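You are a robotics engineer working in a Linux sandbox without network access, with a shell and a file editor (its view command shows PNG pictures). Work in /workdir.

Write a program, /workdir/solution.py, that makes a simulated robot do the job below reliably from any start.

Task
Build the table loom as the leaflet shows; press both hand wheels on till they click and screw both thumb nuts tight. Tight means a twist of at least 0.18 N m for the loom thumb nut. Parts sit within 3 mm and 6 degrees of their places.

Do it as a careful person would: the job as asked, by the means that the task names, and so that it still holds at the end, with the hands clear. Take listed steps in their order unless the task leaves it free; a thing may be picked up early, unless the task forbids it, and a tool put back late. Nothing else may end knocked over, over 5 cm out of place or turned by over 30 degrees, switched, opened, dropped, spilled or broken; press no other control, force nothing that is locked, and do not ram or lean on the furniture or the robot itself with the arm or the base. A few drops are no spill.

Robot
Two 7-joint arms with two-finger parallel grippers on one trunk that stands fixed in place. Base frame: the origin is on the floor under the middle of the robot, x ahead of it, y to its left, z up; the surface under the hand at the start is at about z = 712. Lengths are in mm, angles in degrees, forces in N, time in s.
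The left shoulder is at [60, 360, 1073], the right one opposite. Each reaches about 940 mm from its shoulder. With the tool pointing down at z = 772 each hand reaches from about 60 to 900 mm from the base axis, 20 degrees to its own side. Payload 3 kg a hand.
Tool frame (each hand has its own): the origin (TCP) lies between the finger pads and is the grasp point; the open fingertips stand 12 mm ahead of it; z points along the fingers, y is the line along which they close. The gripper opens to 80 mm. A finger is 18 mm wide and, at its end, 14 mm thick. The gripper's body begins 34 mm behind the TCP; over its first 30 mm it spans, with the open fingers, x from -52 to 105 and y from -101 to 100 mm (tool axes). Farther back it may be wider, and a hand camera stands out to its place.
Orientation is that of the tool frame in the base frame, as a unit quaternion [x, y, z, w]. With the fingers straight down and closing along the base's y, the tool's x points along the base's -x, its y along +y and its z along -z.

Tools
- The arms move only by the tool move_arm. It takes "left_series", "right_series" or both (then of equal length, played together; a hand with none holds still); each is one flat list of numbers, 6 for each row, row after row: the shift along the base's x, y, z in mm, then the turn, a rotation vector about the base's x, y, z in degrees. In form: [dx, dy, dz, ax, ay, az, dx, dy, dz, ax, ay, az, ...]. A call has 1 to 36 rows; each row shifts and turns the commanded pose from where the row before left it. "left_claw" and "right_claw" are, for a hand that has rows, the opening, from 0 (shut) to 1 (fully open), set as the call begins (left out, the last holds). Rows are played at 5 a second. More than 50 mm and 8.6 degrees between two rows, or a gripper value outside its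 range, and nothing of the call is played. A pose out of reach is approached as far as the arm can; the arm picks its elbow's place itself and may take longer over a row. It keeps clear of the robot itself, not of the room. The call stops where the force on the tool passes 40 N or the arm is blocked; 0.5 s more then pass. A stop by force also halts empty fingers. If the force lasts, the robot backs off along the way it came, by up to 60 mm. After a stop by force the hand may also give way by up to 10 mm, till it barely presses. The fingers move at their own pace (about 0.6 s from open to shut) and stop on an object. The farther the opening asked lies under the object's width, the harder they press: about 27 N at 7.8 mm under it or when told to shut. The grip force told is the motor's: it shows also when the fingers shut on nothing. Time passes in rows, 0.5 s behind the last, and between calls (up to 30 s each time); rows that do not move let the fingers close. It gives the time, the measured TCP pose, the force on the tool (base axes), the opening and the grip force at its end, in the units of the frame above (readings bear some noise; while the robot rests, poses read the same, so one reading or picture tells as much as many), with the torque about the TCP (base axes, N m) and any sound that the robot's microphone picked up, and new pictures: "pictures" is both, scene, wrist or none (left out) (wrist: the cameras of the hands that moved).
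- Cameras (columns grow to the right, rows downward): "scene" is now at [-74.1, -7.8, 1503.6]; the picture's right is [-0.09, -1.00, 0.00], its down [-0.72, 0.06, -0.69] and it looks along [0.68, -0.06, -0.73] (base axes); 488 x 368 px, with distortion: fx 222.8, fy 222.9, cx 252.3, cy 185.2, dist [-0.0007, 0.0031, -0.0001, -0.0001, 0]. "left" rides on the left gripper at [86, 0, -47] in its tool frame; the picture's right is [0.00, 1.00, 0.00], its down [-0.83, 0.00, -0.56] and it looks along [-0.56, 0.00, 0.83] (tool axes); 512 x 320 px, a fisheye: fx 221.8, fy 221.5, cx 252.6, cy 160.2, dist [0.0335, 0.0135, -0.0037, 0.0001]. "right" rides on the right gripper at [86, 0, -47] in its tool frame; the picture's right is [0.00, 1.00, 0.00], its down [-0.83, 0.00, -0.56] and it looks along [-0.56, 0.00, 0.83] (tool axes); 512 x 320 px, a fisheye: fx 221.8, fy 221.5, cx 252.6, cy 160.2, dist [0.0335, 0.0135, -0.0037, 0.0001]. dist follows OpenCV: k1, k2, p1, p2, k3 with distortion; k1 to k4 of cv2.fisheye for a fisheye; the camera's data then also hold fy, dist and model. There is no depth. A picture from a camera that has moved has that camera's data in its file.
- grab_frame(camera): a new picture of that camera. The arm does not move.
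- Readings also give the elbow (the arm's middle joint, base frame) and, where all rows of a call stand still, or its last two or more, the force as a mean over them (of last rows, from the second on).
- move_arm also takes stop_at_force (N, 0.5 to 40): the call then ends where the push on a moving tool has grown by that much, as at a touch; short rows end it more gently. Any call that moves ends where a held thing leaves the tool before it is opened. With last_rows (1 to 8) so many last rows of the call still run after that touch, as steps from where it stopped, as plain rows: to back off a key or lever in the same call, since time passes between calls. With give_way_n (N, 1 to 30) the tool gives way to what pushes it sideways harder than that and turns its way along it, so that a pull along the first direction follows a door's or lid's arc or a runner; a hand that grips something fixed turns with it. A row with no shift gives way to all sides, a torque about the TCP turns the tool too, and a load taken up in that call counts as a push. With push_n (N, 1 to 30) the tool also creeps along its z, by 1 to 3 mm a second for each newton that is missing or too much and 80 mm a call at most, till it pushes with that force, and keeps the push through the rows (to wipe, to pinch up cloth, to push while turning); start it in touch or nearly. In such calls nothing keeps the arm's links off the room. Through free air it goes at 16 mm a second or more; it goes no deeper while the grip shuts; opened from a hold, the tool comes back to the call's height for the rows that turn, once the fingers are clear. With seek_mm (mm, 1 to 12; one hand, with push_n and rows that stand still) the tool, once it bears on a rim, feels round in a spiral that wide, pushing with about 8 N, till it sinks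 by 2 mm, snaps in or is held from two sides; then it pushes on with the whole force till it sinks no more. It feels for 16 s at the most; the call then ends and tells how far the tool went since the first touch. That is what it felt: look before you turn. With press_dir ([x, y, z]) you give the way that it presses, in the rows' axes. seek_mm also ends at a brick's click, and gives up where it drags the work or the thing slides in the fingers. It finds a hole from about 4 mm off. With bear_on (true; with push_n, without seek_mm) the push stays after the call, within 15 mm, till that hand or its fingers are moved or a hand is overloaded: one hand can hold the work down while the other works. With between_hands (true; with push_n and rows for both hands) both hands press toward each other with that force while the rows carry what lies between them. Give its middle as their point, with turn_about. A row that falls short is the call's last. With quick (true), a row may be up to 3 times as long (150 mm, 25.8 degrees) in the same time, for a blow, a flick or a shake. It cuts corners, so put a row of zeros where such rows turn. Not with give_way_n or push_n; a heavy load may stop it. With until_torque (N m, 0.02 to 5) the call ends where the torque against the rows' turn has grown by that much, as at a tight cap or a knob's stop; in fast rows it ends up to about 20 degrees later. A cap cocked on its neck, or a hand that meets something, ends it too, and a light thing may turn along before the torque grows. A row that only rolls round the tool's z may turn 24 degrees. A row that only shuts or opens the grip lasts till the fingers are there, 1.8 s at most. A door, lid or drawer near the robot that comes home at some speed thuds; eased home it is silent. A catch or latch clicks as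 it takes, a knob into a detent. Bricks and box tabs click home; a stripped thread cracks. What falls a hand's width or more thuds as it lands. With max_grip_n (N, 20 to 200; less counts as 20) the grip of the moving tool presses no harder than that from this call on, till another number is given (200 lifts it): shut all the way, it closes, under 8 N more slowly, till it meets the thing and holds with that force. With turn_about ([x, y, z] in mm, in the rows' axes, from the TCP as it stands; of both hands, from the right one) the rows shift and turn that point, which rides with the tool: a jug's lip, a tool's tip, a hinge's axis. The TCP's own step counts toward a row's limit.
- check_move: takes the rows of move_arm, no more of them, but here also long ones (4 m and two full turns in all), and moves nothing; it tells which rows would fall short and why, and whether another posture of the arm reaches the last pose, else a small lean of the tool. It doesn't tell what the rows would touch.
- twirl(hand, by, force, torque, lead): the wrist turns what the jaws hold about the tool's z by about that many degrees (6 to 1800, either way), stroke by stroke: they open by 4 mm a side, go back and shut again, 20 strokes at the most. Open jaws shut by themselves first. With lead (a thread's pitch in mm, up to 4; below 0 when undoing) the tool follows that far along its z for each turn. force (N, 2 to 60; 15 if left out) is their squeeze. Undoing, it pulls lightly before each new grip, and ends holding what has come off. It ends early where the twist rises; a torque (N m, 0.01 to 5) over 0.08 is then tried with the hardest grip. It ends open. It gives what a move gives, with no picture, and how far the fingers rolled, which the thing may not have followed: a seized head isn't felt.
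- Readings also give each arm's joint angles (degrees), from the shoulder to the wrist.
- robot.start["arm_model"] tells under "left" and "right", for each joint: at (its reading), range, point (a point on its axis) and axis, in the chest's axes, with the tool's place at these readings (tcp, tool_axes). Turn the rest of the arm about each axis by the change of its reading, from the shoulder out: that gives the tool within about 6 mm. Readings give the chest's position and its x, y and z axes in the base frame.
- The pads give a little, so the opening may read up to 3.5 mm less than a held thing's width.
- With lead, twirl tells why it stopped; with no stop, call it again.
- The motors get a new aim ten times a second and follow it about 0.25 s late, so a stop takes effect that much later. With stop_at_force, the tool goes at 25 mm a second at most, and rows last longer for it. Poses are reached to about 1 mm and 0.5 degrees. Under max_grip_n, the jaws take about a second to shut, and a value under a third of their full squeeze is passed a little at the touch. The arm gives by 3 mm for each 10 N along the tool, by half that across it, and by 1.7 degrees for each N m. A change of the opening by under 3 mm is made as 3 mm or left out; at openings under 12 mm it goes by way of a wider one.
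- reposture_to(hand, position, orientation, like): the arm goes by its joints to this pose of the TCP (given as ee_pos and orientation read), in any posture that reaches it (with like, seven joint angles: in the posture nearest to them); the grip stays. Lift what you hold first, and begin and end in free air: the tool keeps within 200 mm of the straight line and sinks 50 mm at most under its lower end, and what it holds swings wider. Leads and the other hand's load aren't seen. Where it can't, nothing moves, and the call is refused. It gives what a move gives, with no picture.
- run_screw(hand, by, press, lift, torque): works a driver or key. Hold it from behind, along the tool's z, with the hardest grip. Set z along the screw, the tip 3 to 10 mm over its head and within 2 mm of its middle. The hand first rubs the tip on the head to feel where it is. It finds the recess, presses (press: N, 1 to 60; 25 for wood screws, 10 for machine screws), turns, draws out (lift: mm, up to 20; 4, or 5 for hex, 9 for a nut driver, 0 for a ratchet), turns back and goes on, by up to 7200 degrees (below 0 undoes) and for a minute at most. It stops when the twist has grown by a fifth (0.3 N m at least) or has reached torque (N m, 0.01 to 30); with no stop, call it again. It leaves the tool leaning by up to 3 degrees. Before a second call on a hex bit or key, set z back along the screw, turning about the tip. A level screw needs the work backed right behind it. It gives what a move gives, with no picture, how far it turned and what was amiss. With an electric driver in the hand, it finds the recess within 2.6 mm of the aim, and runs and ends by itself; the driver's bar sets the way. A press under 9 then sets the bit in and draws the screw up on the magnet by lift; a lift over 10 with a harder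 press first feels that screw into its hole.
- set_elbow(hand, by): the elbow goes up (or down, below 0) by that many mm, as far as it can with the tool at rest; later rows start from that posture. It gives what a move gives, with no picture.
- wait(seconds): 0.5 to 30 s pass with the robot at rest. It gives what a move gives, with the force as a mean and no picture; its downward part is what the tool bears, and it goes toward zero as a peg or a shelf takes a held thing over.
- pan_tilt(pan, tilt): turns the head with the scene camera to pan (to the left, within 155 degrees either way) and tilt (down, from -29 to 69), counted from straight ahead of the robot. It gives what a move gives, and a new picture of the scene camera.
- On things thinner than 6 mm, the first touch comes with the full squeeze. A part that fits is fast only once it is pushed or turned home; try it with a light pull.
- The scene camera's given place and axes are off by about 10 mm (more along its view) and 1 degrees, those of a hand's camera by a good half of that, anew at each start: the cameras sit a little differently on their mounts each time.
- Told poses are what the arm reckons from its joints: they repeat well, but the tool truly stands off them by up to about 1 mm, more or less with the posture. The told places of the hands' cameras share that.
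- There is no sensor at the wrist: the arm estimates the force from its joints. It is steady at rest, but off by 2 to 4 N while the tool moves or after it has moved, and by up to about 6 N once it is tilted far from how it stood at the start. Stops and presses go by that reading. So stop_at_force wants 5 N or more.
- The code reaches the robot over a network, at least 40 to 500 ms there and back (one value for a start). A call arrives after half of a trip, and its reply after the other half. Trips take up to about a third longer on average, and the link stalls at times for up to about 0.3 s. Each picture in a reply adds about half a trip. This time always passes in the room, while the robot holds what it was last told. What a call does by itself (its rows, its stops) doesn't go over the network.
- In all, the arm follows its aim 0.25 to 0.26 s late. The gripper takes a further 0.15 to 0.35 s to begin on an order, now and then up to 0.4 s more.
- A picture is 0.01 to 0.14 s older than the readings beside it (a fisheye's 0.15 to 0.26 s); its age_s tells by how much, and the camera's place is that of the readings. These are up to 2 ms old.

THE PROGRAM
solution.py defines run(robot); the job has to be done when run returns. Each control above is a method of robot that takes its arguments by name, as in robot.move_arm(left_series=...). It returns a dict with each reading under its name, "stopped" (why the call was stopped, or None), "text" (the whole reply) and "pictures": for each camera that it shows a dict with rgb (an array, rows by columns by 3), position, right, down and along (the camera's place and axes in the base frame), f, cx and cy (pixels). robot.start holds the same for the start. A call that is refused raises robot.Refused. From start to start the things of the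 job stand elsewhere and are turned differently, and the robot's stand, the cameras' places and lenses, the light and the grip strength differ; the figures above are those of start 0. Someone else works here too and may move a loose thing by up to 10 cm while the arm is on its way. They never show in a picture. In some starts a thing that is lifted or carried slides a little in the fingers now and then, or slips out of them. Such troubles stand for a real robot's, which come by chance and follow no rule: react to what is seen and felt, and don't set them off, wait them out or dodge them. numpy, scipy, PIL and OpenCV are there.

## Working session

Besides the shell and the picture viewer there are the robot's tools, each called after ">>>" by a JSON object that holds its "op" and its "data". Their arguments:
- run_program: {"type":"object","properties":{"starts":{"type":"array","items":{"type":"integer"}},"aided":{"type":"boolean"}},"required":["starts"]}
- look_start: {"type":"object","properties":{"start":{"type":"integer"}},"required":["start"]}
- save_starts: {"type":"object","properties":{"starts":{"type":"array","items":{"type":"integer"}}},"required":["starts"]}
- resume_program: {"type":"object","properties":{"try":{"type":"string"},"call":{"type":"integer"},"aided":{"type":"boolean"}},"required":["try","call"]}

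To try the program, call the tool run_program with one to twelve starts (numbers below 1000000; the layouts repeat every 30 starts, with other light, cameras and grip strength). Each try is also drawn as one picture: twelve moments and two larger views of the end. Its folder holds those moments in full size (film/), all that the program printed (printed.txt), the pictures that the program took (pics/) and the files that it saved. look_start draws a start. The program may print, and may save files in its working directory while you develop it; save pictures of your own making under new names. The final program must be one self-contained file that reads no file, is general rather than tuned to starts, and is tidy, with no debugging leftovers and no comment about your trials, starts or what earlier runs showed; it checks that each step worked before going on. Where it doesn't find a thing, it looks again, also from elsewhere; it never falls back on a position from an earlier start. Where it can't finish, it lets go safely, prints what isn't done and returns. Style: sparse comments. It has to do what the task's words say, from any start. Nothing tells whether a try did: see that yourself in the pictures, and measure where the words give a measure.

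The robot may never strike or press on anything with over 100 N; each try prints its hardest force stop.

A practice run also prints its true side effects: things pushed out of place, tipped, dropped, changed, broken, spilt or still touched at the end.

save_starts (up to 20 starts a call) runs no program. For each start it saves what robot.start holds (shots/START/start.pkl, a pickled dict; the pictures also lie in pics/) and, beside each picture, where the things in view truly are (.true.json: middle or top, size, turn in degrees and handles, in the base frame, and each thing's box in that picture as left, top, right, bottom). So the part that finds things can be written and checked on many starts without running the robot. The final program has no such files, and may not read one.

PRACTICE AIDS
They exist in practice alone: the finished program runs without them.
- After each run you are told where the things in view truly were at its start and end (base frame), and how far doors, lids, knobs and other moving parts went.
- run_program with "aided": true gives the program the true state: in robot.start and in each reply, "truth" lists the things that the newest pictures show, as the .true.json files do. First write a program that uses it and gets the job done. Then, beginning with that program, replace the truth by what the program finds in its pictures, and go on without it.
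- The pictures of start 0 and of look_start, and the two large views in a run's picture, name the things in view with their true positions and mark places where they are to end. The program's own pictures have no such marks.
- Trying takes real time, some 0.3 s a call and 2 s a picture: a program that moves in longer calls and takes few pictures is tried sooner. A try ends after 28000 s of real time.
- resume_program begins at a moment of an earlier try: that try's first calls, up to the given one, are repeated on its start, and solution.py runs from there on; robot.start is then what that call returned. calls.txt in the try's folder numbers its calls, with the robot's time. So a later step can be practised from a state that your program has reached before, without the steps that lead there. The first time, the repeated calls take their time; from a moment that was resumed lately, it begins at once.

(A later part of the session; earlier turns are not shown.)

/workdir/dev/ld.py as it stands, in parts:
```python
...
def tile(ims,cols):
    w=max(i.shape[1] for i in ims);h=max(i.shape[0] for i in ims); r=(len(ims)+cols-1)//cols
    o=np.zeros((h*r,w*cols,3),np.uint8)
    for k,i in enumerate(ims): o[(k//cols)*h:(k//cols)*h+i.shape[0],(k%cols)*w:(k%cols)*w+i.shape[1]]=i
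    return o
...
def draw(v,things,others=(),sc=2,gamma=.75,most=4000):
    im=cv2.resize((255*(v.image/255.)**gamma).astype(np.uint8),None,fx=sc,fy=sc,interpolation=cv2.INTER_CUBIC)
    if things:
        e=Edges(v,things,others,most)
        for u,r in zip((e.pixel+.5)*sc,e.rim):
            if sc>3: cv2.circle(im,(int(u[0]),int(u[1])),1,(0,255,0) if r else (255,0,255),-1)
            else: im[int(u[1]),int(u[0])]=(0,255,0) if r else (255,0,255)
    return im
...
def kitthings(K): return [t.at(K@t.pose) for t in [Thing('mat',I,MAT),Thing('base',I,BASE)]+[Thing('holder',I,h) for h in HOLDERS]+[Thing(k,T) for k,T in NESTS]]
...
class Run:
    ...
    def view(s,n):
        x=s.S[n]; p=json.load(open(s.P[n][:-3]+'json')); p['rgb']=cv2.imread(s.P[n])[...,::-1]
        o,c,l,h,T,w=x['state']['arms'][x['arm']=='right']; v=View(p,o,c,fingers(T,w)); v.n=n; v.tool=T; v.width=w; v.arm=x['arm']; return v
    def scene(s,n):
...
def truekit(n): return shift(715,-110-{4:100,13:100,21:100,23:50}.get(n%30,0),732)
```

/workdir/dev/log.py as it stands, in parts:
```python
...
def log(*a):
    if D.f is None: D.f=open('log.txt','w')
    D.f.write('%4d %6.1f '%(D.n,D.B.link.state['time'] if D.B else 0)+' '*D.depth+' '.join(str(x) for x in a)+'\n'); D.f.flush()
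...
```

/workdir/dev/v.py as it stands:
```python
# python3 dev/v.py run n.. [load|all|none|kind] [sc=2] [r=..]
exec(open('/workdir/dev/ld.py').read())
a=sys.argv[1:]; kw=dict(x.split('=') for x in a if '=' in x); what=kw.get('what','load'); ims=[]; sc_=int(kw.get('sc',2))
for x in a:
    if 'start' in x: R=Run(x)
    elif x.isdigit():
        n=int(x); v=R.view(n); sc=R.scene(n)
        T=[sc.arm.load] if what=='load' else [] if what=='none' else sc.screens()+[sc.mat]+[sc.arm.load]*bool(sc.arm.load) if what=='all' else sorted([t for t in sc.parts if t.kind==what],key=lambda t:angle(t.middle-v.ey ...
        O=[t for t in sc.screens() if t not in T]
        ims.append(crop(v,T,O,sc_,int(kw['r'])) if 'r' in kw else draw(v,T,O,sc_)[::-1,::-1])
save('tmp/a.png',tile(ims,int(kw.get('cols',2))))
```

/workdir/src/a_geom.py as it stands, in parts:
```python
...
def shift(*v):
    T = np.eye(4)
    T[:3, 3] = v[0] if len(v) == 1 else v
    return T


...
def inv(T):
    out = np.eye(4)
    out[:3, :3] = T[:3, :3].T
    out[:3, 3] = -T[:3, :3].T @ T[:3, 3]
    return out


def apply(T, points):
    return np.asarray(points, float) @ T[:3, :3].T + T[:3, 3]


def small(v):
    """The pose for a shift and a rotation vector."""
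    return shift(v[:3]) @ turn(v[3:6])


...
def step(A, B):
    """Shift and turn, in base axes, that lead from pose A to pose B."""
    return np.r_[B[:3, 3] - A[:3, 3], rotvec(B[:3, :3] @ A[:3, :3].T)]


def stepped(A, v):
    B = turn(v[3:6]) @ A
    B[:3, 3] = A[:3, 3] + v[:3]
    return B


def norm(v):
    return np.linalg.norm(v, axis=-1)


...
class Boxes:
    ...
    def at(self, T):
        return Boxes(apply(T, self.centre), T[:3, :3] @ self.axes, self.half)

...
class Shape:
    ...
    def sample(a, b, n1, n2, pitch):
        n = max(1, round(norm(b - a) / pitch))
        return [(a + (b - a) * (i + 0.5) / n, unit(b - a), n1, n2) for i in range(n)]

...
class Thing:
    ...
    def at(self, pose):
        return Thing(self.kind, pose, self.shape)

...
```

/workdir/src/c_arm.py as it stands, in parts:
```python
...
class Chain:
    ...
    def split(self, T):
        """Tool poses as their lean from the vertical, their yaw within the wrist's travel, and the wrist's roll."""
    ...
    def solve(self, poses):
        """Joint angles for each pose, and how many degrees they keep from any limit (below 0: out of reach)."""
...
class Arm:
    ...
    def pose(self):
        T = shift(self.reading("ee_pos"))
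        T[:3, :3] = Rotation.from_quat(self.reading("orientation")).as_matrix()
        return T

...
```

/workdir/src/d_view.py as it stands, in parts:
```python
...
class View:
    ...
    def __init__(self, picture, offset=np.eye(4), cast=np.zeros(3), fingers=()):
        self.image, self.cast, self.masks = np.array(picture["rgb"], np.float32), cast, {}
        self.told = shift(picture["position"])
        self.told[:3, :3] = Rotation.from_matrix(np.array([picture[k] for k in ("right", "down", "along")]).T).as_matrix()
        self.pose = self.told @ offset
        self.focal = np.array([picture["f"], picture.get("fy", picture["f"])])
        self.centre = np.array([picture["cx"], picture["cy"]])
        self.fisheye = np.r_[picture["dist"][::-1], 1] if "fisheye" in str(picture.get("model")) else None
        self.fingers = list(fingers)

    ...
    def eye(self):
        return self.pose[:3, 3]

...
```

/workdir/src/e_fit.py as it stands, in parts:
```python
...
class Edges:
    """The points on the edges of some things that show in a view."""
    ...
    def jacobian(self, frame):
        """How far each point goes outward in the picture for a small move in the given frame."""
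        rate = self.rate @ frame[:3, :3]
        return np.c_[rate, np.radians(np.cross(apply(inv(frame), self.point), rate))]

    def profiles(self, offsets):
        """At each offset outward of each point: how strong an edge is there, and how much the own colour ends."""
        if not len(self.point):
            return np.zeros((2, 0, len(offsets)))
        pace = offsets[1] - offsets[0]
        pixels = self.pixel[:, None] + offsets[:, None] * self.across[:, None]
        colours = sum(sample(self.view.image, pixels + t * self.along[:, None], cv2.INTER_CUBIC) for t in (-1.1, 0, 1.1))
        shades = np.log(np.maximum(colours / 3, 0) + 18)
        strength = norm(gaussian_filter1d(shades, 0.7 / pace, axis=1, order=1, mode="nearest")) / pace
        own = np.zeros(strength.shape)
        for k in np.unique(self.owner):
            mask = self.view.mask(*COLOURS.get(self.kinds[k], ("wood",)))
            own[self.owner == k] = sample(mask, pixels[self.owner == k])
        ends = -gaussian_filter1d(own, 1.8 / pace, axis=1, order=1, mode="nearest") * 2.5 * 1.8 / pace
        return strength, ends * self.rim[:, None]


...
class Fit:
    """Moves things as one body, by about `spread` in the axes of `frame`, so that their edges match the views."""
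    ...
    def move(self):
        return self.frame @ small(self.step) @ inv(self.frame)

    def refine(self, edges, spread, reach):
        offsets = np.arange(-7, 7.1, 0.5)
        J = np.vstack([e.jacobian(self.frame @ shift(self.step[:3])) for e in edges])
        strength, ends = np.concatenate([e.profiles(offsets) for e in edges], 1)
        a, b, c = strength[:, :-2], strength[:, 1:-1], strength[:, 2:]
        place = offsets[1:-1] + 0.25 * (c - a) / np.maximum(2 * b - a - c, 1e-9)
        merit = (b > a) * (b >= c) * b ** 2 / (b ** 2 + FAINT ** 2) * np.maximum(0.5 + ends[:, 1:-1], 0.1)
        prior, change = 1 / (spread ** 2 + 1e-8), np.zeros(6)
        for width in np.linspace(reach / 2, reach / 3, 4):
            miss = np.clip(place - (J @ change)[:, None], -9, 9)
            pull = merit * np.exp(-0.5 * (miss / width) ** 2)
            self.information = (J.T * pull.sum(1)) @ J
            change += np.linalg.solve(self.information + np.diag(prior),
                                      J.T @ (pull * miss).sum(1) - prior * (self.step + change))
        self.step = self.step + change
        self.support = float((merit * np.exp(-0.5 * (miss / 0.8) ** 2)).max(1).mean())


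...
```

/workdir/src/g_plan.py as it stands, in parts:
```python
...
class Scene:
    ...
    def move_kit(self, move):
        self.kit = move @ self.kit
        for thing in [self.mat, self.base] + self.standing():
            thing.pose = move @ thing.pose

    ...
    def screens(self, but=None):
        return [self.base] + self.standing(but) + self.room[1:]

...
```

View /workdir/tmp/a.png

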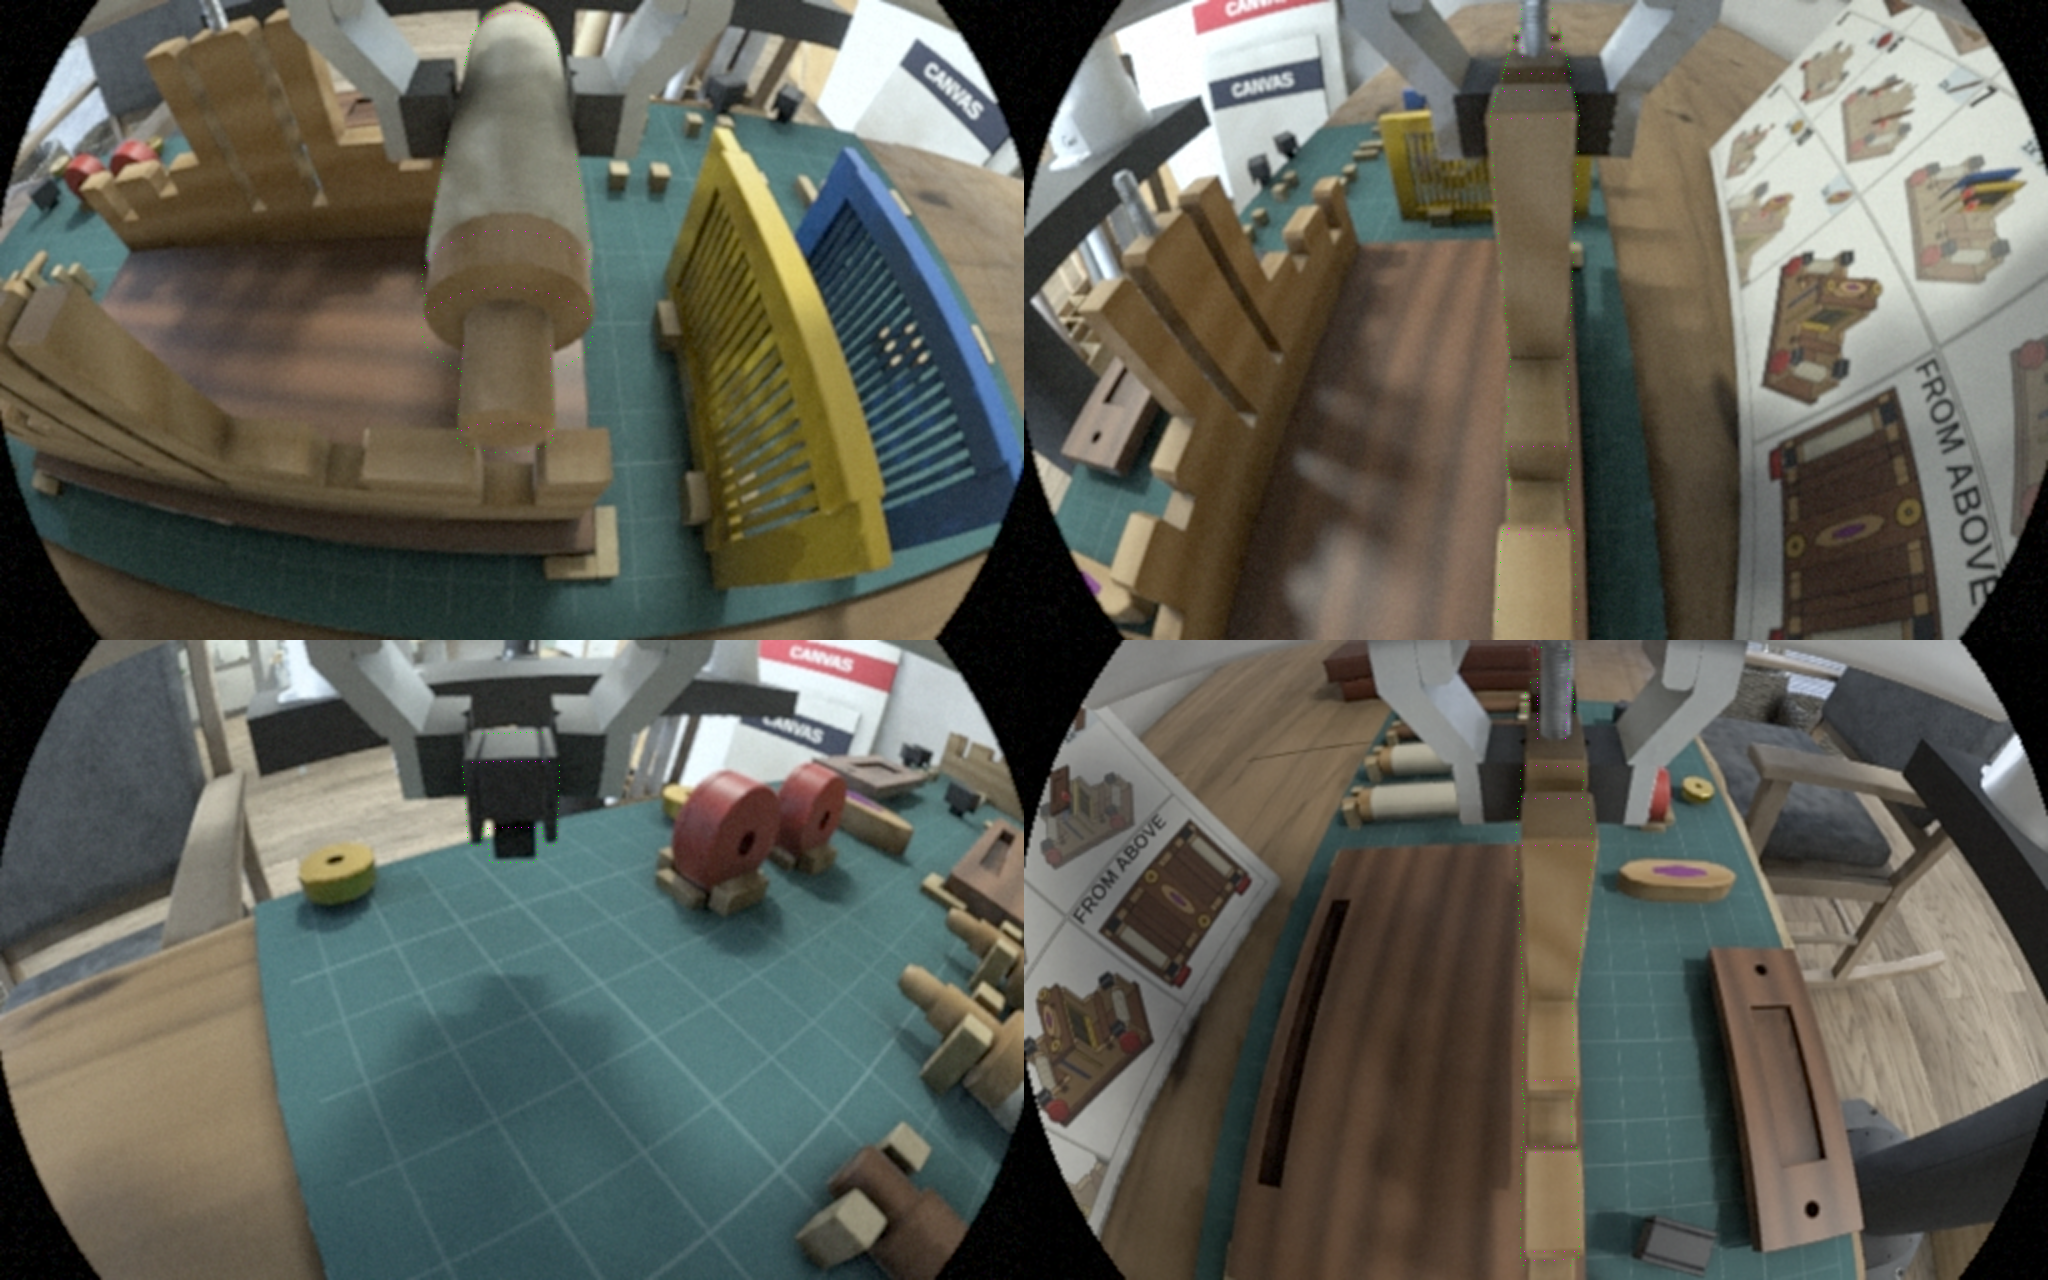

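```bash
cd /workdir; cat > dev/t15.py <<'EOF'
exec(open('/workdir/dev/ld.py').read())
# bundle against true kit: offset, intrinsics, edge bias
def measure(e,mode):
    off=np.arange(-5,5.1,0.25); px=e.pixel[:,None]+off[:,None]*e.across[:,None]
    c=np.maximum(sum(sample(e.view.image,px+t*e.along[:,None],cv2.INTER_CUBIC) for t in(-1.1,0,1.1))/3,0)
    s={'log':np.log(c+18),'lin':c,'sq':c**2.2}[mode]
    if mode!='log': s=s/(s.mean((1,2),keepdims=True)+1)/(2.2 if mode=='sq' else 1)
    g=norm(gaussian_filter1d(s,0.7/.25,axis=1,order=1,mode='nearest'))/.25
    w=np.abs(off)<=2; k=np.argmax(g*w,1); r=np.arange(len(k)); ok=(np.abs(off[k])<1.9)&(g[r,k]>0.1)
    a,b,cc=g[r,k-1],g[r,k],g[r,k+1]; p=off[k]+.125*(cc-a)/np.maximum(2*b-a-cc,1e-9)
    L=np.log(c.mean(2)+5); con=L[r,k-10]-L[r,k+10]
    return p,ok,con
if __name__=='__main__':
  for d in sys.argv[1:]:
    R=Run(d); K=truekit(R.start); W=kitthings(K); last=R.scene(max(R.S))
    for h in(0,1):
      A=last.arms[h]
      for mode in('log','lin','sq'):
       for free in(0,1):
        V=[R.view(n) for n in sorted(R.S)[:16] if R.S[n]['arm']==A.name]; off=A.offset.copy(); ex=np.zeros(6); pv=np.zeros((len(V),6)); f0=V[0].focal.copy(); c0=V[0].centre.copy()
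        for it in range(4):
            Js=[];rs=[]
            for i,v in enumerate(V):
                v.cast=A.cast; v.pose=stepped(v.told,pv[i])@off; v.focal=f0*(1+ex[0]/100); v.centre=c0+ex[1:3]
                e=Edges(v,W,[],1500); p,ok,con=measure(e,mode)
                J=np.zeros((len(p),12+6*len(V))); J[:,:6]=-e.jacobian(v.pose); J[:,12+6*i:18+6*i]=-e.jacobian(shift(v.eye))
                rad=((e.pixel-v.centre)*e.across).sum(1); r2=(norm(e.pixel-v.centre)/222)**2
                J[:,6]=rad/100; J[:,7:9]=e.across; J[:,9]=con; J[:,10]=e.rim; J[:,11]=rad*r2/100
                Js.append(J[ok]); rs.append((p-J[:,9:12]@ex[3:])[ok])
            J=np.vstack(Js); r=np.concatenate(rs); sg=np.r_[[50]*6,np.array([2,3,3,1,1,2])*[free,free,free,1,1,free]+1e-4,np.tile([.4,.4,.4,.05,.05,.05],len(V))]; x=np.zeros(len(sg)); cur=np.r_[np.zeros(6),ex,pv.ravel()]
            for k in range(6):
                w=1/(1+((r-J@x)/.4)**2); x=np.linalg.solve((J.T*w)@J+np.diag(1/sg**2),J.T@(w*r)-cur/sg**2)
            off=off@small(x[:6]); ex+=x[6:12]; pv+=x[12:].reshape(-1,6)
        print(d,A.name,mode,'doff',step(I,inv(A.offset)@off),'f,cx,cy,con,rim,k',ex,'pv mean',pv.mean(0)[:3],'sd',pv.std(0),'res %.3f'%np.median(np.abs(r-J@x)))
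EOF
export OMP_NUM_THREADS=1 OPENBLAS_NUM_THREADS=1; python3 dev/t15.py 015_start22 015_start10 | cut -c5-
```

```text
start22 left log doff [ 0.24 -0.18  1.26  0.01  0.01  0.  ] f,cx,cy,con,rim,k [-0.   -0.   -0.    0.34 -0.22 -0.  ] pv mean [ 0.63  0.02 -0.09] sd [0.26 0.39 0.1  0.02 0.02 0.02] res 0.277
start22 left log doff [ 0.09 -0.24  1.34  0.08 -0.14 -0.  ] f,cx,cy,con,rim,k [ 0.03 -0.73 -0.33  0.33 -0.21 -0.08] pv mean [ 0.64  0.02 -0.09] sd [0.25 0.4  0.12 0.02 0.02 0.02] res 0.270
start22 left lin doff [ 0.27 -0.12  1.25  0.02  0.    0.01] f,cx,cy,con,rim,k [-0.   -0.   -0.    0.13 -0.2  -0.  ] pv mean [ 0.63  0.04 -0.09] sd [0.26 0.38 0.1  0.02 0.03 0.02] res 0.263
start22 left lin doff [ 0.17 -0.23  1.3   0.08 -0.12  0.01] f,cx,cy,con,rim,k [ 0.03 -0.54 -0.3   0.12 -0.2  -0.07] pv mean [ 0.63  0.05 -0.09] sd [0.25 0.4  0.13 0.02 0.03 0.02] res 0.263
start22 left sq doff [ 0.27 -0.07  1.27  0.04 -0.    0.01] f,cx,cy,con,rim,k [ 0.   -0.   -0.   -0.16 -0.22 -0.  ] pv mean [ 0.63  0.07 -0.09] sd [0.25 0.38 0.12 0.02 0.03 0.02] res 0.262
start22 left sq doff [ 0.2  -0.14  1.13  0.11 -0.12  0.01] f,cx,cy,con,rim,k [ 0.1  -0.53 -0.32 -0.17 -0.22 -0.05] pv mean [ 0.63  0.07 -0.09] sd [0.25 0.39 0.14 0.02 0.03 0.02] res 0.261
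start22 right log doff [-0.17 -1.18  1.77  0.02 -0.11  0.01] f,cx,cy,con,rim,k [ 0.   -0.   -0.    0.49 -0.18  0.  ] pv mean [ 0.27 -0.59 -0.11] sd [0.42 0.32 0.18 0.03 0.02 0.02] res 0.340
start22 right log doff [-0.42 -1.34  1.17  0.04 -0.27  0.01] f,cx,cy,con,rim,k [ 0.26 -0.81 -0.22  0.49 -0.18 -0.08] pv mean [ 0.26 -0.58 -0.1 ] sd [0.42 0.3  0.18 0.03 0.03 0.02] res 0.346
start22 right lin doff [-0.17 -1.13  1.79  0.03 -0.11  0.01] f,cx,cy,con,rim,k [ 0.   -0.   -0.    0.19 -0.17  0.  ] pv mean [ 0.26 -0.6  -0.11] sd [0.43 0.31 0.16 0.03 0.03 0.02] res 0.328
start22 right lin doff [-0.39 -1.33  1.15  0.01 -0.28  0.01] f,cx,cy,con,rim,k [ 0.27 -0.83 -0.09  0.2  -0.17 -0.09] pv mean [ 0.27 -0.6  -0.1 ] sd [0.43 0.29 0.18 0.03 0.03 0.02] res 0.323
start22 right sq doff [-0.17 -1.1   1.84  0.05 -0.11  0.01] f,cx,cy,con,rim,k [ 0.   -0.   -0.   -0.19 -0.17  0.  ] pv mean [ 0.27 -0.63 -0.1 ] sd [0.44 0.31 0.17 0.03 0.03 0.03] res 0.333
start22 right sq doff [-0.41 -1.27  1.46  0.   -0.32  0.01] f,cx,cy,con,rim,k [ 0.18 -0.98  0.02 -0.19 -0.18 -0.07] pv mean [ 0.27 -0.6  -0.09] sd [0.43 0.28 0.18 0.03 0.03 0.02] res 0.336
start10 left log doff [-0.09  0.27  0.52  0.06 -0.04  0.04] f,cx,cy,con,rim,k [-0.   -0.   -0.    0.41 -0.15 -0.  ] pv mean [ 0.15 -0.27 -0.02] sd [0.29 0.12 0.27 0.01 0.02 0.05] res 0.273
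start10 left log doff [-0.4   0.23  0.67  0.16 -0.34  0.03] f,cx,cy,con,rim,k [-0.02 -1.44 -0.41  0.4  -0.14 -0.04] pv mean [ 0.16 -0.29 -0.02] sd [0.28 0.13 0.28 0.01 0.02 0.04] res 0.270
start10 left lin doff [-0.07  0.31  0.55  0.07 -0.05  0.04] f,cx,cy,con,rim,k [-0.   -0.   -0.    0.18 -0.16 -0.  ] pv mean [ 0.15 -0.26 -0.02] sd [0.28 0.12 0.26 0.01 0.03 0.05] res 0.262
start10 left lin doff [-0.34  0.3   0.69  0.18 -0.34  0.03] f,cx,cy,con,rim,k [-0.03 -1.39 -0.41  0.17 -0.15 -0.02] pv mean [ 0.17 -0.27 -0.03] sd [0.28 0.13 0.26 0.01 0.02 0.04] res 0.258
start10 left sq doff [ 0.02  0.39  0.62  0.1  -0.07  0.04] f,cx,cy,con,rim,k [-0.   -0.   -0.   -0.15 -0.19 -0.  ] pv mean [ 0.14 -0.23 -0.02] sd [0.28 0.11 0.24 0.01 0.03 0.04] res 0.264
start10 left sq doff [-0.28  0.33  0.47  0.15 -0.37  0.03] f,cx,cy,con,rim,k [ 0.1  -1.44 -0.27 -0.15 -0.19 -0.06] pv mean [ 0.15 -0.24 -0.02] sd [0.27 0.11 0.26 0.01 0.02 0.04] res 0.257
start10 right log doff [-0.08 -0.51  0.79  0.04 -0.02 -0.01] f,cx,cy,con,rim,k [ 0.   -0.   -0.    0.18 -0.14  0.  ] pv mean [-0.04 -0.22 -0.06] sd [0.19 0.3  0.29 0.02 0.02 0.03] res 0.280
start10 right log doff [-0.52 -0.75  0.27  0.07 -0.32 -0.01] f,cx,cy,con,rim,k [ 0.19 -1.47 -0.3   0.18 -0.15 -0.03] pv mean [-0.06 -0.21 -0.04] sd [0.18 0.26 0.27 0.02 0.02 0.02] res 0.282
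start10 right lin doff [-0.13 -0.54  0.86  0.04 -0.01 -0.01] f,cx,cy,con,rim,k [ 0.   -0.   -0.    0.03 -0.16  0.  ] pv mean [-0.04 -0.24 -0.05] sd [0.2  0.3  0.29 0.02 0.02 0.03] res 0.283
start10 right lin doff [-0.57 -0.77  0.41  0.04 -0.34 -0.01] f,cx,cy,con,rim,k [ 0.16 -1.59 -0.18  0.03 -0.17 -0.03] pv mean [-0.06 -0.22 -0.04] sd [0.19 0.26 0.28 0.02 0.02 0.02] res 0.277
start10 right sq doff [-0.15 -0.66  1.    0.03 -0.   -0.01] f,cx,cy,con,rim,k [ 0.  -0.   0.  -0.2 -0.2  0. ] pv mean [-0.03 -0.25 -0.05] sd [0.2  0.28 0.29 0.02 0.02 0.03] res 0.286
start10 right sq doff [-0.58 -0.69  0.47 -0.02 -0.36  0.  ] f,cx,cy,con,rim,k [ 0.19 -1.68  0.13 -0.2  -0.2  -0.04] pv mean [-0.05 -0.22 -0.05] sd [0.19 0.24 0.29 0.02 0.02 0.02] res 0.283
```

```bash
cd /workdir; python3 - <<'EOF'
s=open('src/d_view.py').read()
s=s.replace('self.centre = np.array([picture["cx"], picture["cy"]])','self.centre = np.array([picture["cx"], picture["cy"]]) - 0.5')
open('src/d_view.py','w').write(s)
s=open('src/e_fit.py').read()
s=s.replace('''    def profiles(self, offsets):
        """At each offset outward of each point: how strong an edge is there, and how much the own colour ends."""''','''    def profiles(self, offsets, exact=False):
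        """At each offset outward of each point: how strong an edge is there, and how much the own colour ends."""''')
s=s.replace('''        shades = np.log(np.maximum(colours / 3, 0) + 18)
''','''        shades = np.maximum(colours / 3, 0) + 18
        # Logarithms treat light and shade alike, but shift an edge toward its darker side.
        shades = shades ** 1.6 / (1.5 * (shades ** 1.6).mean(1, keepdims=True)) if exact else np.log(shades)
''')
s=s.replace("e.profiles(offsets) for e in edges","e.profiles(offsets, True) for e in edges")
open('src/e_fit.py','w').write(s)
EOF
cat > dev/t16.py <<'EOF'
exec(open('/workdir/dev/ld.py').read())
# refine model planes
def measure(e,W=2.0):
    off=np.arange(-7,7.1,0.25); g,en=e.profiles(off,True); w=np.abs(off)<=W; k=np.argmax(g*w*np.maximum(.5+en,.1),1); r=np.arange(len(k))
    for _ in range(3): k=np.clip(k+np.argmax(np.c_[g[r,k-1],g[r,k],g[r,k+1]],1)-1,1,len(off)-2)
    ok=(np.abs(off[k])<W-.1)&(g[r,k]>0.06); a,b,cc=g[r,k-1],g[r,k],g[r,k+1]
    return off[k]+np.clip(.125*(cc-a)/np.maximum(2*b-a-cc,1e-9),-.2,.2),ok
def truecal(R,A):
    W=kitthings(truekit(R.start)); V=[R.view(n) for n in sorted(R.S)[:16] if R.S[n]['arm']==A.name]; off=A.offset.copy(); pv=np.zeros((len(V),6))
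    for it in range(4):
        Js=[];rs=[]
        for i,v in enumerate(V):
            v.cast=A.cast; v.pose=stepped(v.told,pv[i])@off; e=Edges(v,W,[],1500); p,ok=measure(e)
            J=np.zeros((len(p),6+6*len(V))); J[:,:6]=-e.jacobian(v.pose); J[:,6+6*i:12+6*i]=-e.jacobian(shift(v.eye)); Js.append(J[ok]); rs.append(p[ok])
        J=np.vstack(Js); r=np.concatenate(rs); sg=np.r_[[50]*6,np.tile([.4,.4,.3,.05,.05,.05],len(V))]; x=np.zeros(len(sg)); cur=np.r_[np.zeros(6),pv.ravel()]
        for k in range(6): w=1/(1+((r-J@x)/.4)**2); x=np.linalg.solve((J.T*w)@J+np.diag(1/sg**2),J.T@(w*r)-cur/sg**2)
        off=off@small(x[:6]); pv+=x[6:].reshape(-1,6)
    return off,pv.mean(0)
def key(kind,p,n):
    a=np.abs(n).round(2); ax={'beam':0,'rod':0,'wheel':0,'nut':2}.get(kind)
    if kind=='side' and p[2]>102.01: ax=2
    if ax is not None:
        if a[ax]>.99: return (kind,'face',round(abs(p[ax]) if kind in('rod','wheel') else p[ax],1))
        if a[ax]<.01: return (kind,'r',round(p@n,1))
        return None
    if a.max()>.99:
        k=a.argmax(); sy=np.sign(p[k]) if k<2 and kind not in('holder','mat') else 1
        return (kind,'+-'[int(n[k]*sy<0)]+'xyz'[k],round(p[k]*sy,1))
    return (kind,str(a.round(1)),round(p@n,0))
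if __name__=='__main__':
  keys={}; blocks=[]
  for d in sys.argv[1:]:
    R=Run(d); K=truekit(R.start); last=R.scene(max(R.S)); cal={A.name:truecal(R,A)+(A.cast,) for A in last.arms}
    for n in sorted(R.S):
        sc=R.scene(n); v=R.view(n); o,pv,v.cast=cal[v.arm]; v.pose=stepped(v.told,pv)@o; moved=sc.seats[8].part is not None
        if not moved: sc.move_kit(K@inv(sc.kit))
        L=[]
        for t in sc.parts:
            T=[x for x in R.S[n]['truth'] if t.kind in x['name'] and norm(x['centre']-t.middle)<6]
            if T: t.pose=shift(T[0]['centre']+np.array([0,0,.5*(t.kind in('side','nut','shuttle','blue heddle','yellow heddle') and t is not sc.arm.load)])-t.middle)@t.pose; L.append([t])
        if not moved: L+=[[sc.base,sc.mat]+sc.holders]
        for G in L:
            t=G[0]
            if len(G)==1 and norm(t.middle-v.eye)>150+t.shape.radius: continue
            O=[x for x in sc.screens()+[sc.arm.load] if x and x not in G]
            f=Fit([v],G,O,shift(t.middle),[.5,.5,.5]+[(30 if len(G)==1 else 10)/t.shape.radius]*3,0)
            if f.support<.25: continue
            G=[x.at(f.move@x.pose) for x in G]; e=Edges(v,G,O,1500)
            if len(e.point)<20: continue
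            p,ok=measure(e,3); rows=[]
            for i in np.nonzero(ok)[0]:
                x=G[e.owner[i]]; s=x.shape; q=apply(inv(x.pose),e.point[i]); j=norm(s.point-q).argmin(); rate=e.rate[i]@x.pose[:3,:3]; kd=x.kind.split()[-1]
                n1,n2=s.n1[j],s.n2[j]
                if n1@n2>.9999:
                    o_=np.cross(s.tangent[j],n1); c=q*(1-np.abs(n1))
                    if kd in('bar','base') and abs(q[0])>45: c=c-[np.sign(q[0])*60,0,0]
                    o_*=np.sign(o_@c); rr={(kd,'mark',round(c@o_,1)):rate@o_}; k1=key(kd,q,n1); rr[k1]=rate@n1
                else:
                    g=rate@np.linalg.inv(np.array([n1,n2,s.tangent[j]])); rr={}
                    for k_,g_ in((key(kd,q,n1),g[0]),(key(kd,q,n2),g[1])): rr[k_]=rr.get(k_,0)+g_
                rows.append({keys.setdefault(k_,len(keys)):g_ for k_,g_ in rr.items() if k_})
            blocks.append((e.jacobian(shift(t.middle))[ok],rows,p[ok],f.step,np.r_[[.5]*3,[(30 if len(G)==1 else 10)/t.shape.radius]*3]))
  N=len(keys); x=np.zeros(N); B=[]
  for J,rows,p,st,sg in blocks:
    M=np.zeros((len(p),N),np.float32)
    for i,r in enumerate(rows):
        for k,g in r.items(): M[i,k]=g
    B.append([J,M,p,st,sg,np.zeros(6)])
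  for it in range(8):
    H=np.eye(N)*4; b=np.zeros(N); cnt=np.zeros(N)
    for bl in B:
        J,M,p,st,sg,y=bl; w=.2/(1+((p-J@y-M@x)/.6)**2); A=np.linalg.inv((J.T*w)@J+np.diag(1/sg**2)); C=(M.T*w)@J; g=J.T@(w*p)-st/sg**2
        H+=(M.T*w)@M-C@A@C.T; b+=M.T@(w*p)-C@A@g; bl[5]=A@(g-C.T@x); cnt+=(M!=0).sum(0)
    x=np.linalg.solve(H,b)
  sd=np.sqrt(np.diag(np.linalg.inv(H))); last=None
  for k in sorted(keys):
    i=keys[k]
    if sd[i]<.15 and (k[0]!='holder' or abs(x[i])>.45): print(('\n'+k[0]+': ')*(k[0]!=last)+'%s%g:%+.2f'%(k[1],k[2],x[i]),end='  '); last=k[0]
EOF
export OMP_NUM_THREADS=1 OPENBLAS_NUM_THREADS=1; time python3 dev/t16.py 015_start22 015_start10 015_start12 015_start14
```

```text
bar: +x74:-0.13  +y26:-0.20  +z5:+0.25  -z-5:-0.55  mark3.6:+0.09  mark12:-0.08  mark39:+0.25  
base: +x75:+0.01  +y125:+0.00  +z0:+0.04  -z-14:-0.71  mark6.4:-0.04  mark80.4:+0.08  
beam: face-84.5:+0.01  face-72.5:+0.03  face-53.5:-1.05  face-45:-1.20  r4.5:+0.02  r5.9:+0.05  r11.9:+0.05  r12.9:-0.22  
heddle: +x52:+0.38  +x66.5:-0.33  +y3:-0.08  +y4.7:+0.20  +z11:-0.39  +z79:+0.05  -z0:-0.71  -z68:-0.65  
holder: +x-144.5:-0.54  +x-75.4:-1.28  +x-37:+0.71  +x85:-1.24  +y-280.6:-0.94  +y-220.6:-0.95  +y-213.5:-1.21  +y-160.6:-0.87  +y-153.5:-1.26  +y-125.4:-1.14  +y183.4:-0.91  +y299.4:-0.87  +y359.4:-0.87  +z-8:-0.88  +z-4:-0.92  +z-2:+1.04  +z5:+1.03  -x-125.5:-0.47  -x-45:-0.91  -x-20:-1.88  -x77:+0.87  -y-309.4:-0.66  -y-249.4:-0.86  -y-189.4:-0.85  -y125.4:-1.06  -y156.6:-0.84  -y208.6:-0.48  -y211.6:-1.03  -y270.6:-0.79  -y330.6:-0.78  -z-14:-0.72  
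key: +x5.9:-0.03  +x13:-0.35  +y5.5:-0.62  +y9.2:-0.18  +z13:+0.04  -y6.6:+0.03  -z-13:-0.13  -z-5:+0.34  -z-1:-0.55  
mat: +x105:-0.22  +y380:-0.19  +z-14:+0.04  -x-205:-0.25  -y-380:-0.05  
nut: mark3.1:-0.03  r12.2:+0.24  
rod: face67:-0.65  r5.9:+0.16  r7.9:+0.16  
shuttle: +y11:-0.56  +z7.7:-0.27  +z8.2:-0.01  -z-8.5:-0.30  [0.3 1.  0. ]16:-0.42  [0.7 0.7 0. ]27:-0.48  mark4.7:+0.16  
side: +x12.6:-0.13  +x34:-0.20  +x55.6:-0.19  +x93.6:-0.18  +x122:-0.10  +y6:-0.11  +z20:+0.41  +z24:+0.24  +z36:+0.28  +z50:+0.13  +z102:+0.18  -x19.4:-0.09  -x68.4:-0.22  -x106.4:-0.25  -z-10:-0.52  -z0:-0.52  [0.8 0.  0.6]-62:-0.03  [0.8 0.  0.6]-31:+0.08  [0.8 0.  0.6]39:+0.05  [0.8 0.  0.6]65:+0.00  [0.8 0.  0.6]72:+0.04  [0.8 0.  0.6]104:+0.10  face123:-0.07  r2.9:-0.13  
wheel: face9:-0.90  r19.5:+0.16  
real	1m54.004s
user	1m51.504s
sys	0m1.407s
```

```bash
cd /workdir; grep -n "track \(wheel\|rod\|blue\|beam\)" runs/015_start22/log.txt | awk '{print $2,$5,$6}' | uniq | tr '\n' ';'; sed -i 's/if sc>3: cv2.circle/if sc>2: cv2.circle/' dev/ld.py; python3 dev/v.py 015_start22 139 what=all sc=4 cols=1
```

```text
34 beam (v30,v26,v24);34 beam (v26,v30,v22);34 wheel (v24,v28,v34);34 wheel (v24,v34,v22);34 rod (v22,v26,v20);34 rod (v22,v20,v26);34 blue heddle;139 beam (v139);150 beam (v150);155 beam (v155);168 beam (v168);173 beam (v173);181 beam (v181);185 beam (v185);195 beam (v195);200 beam (v200);206 beam (v206);330 wheel (v330);341 wheel (v341);346 wheel (v346);354 wheel (v354);392 wheel (v392);403 wheel (v403);408 wheel (v408);416 wheel (v416);456 rod (v456);467 rod (v467);472 rod (v472);480 rod (v480);484 rod (v484);495 rod (v495);500 rod (v500);509 rod (v509);513 blue heddle;524 blue heddle;529 blue heddle;535 blue heddle;
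```

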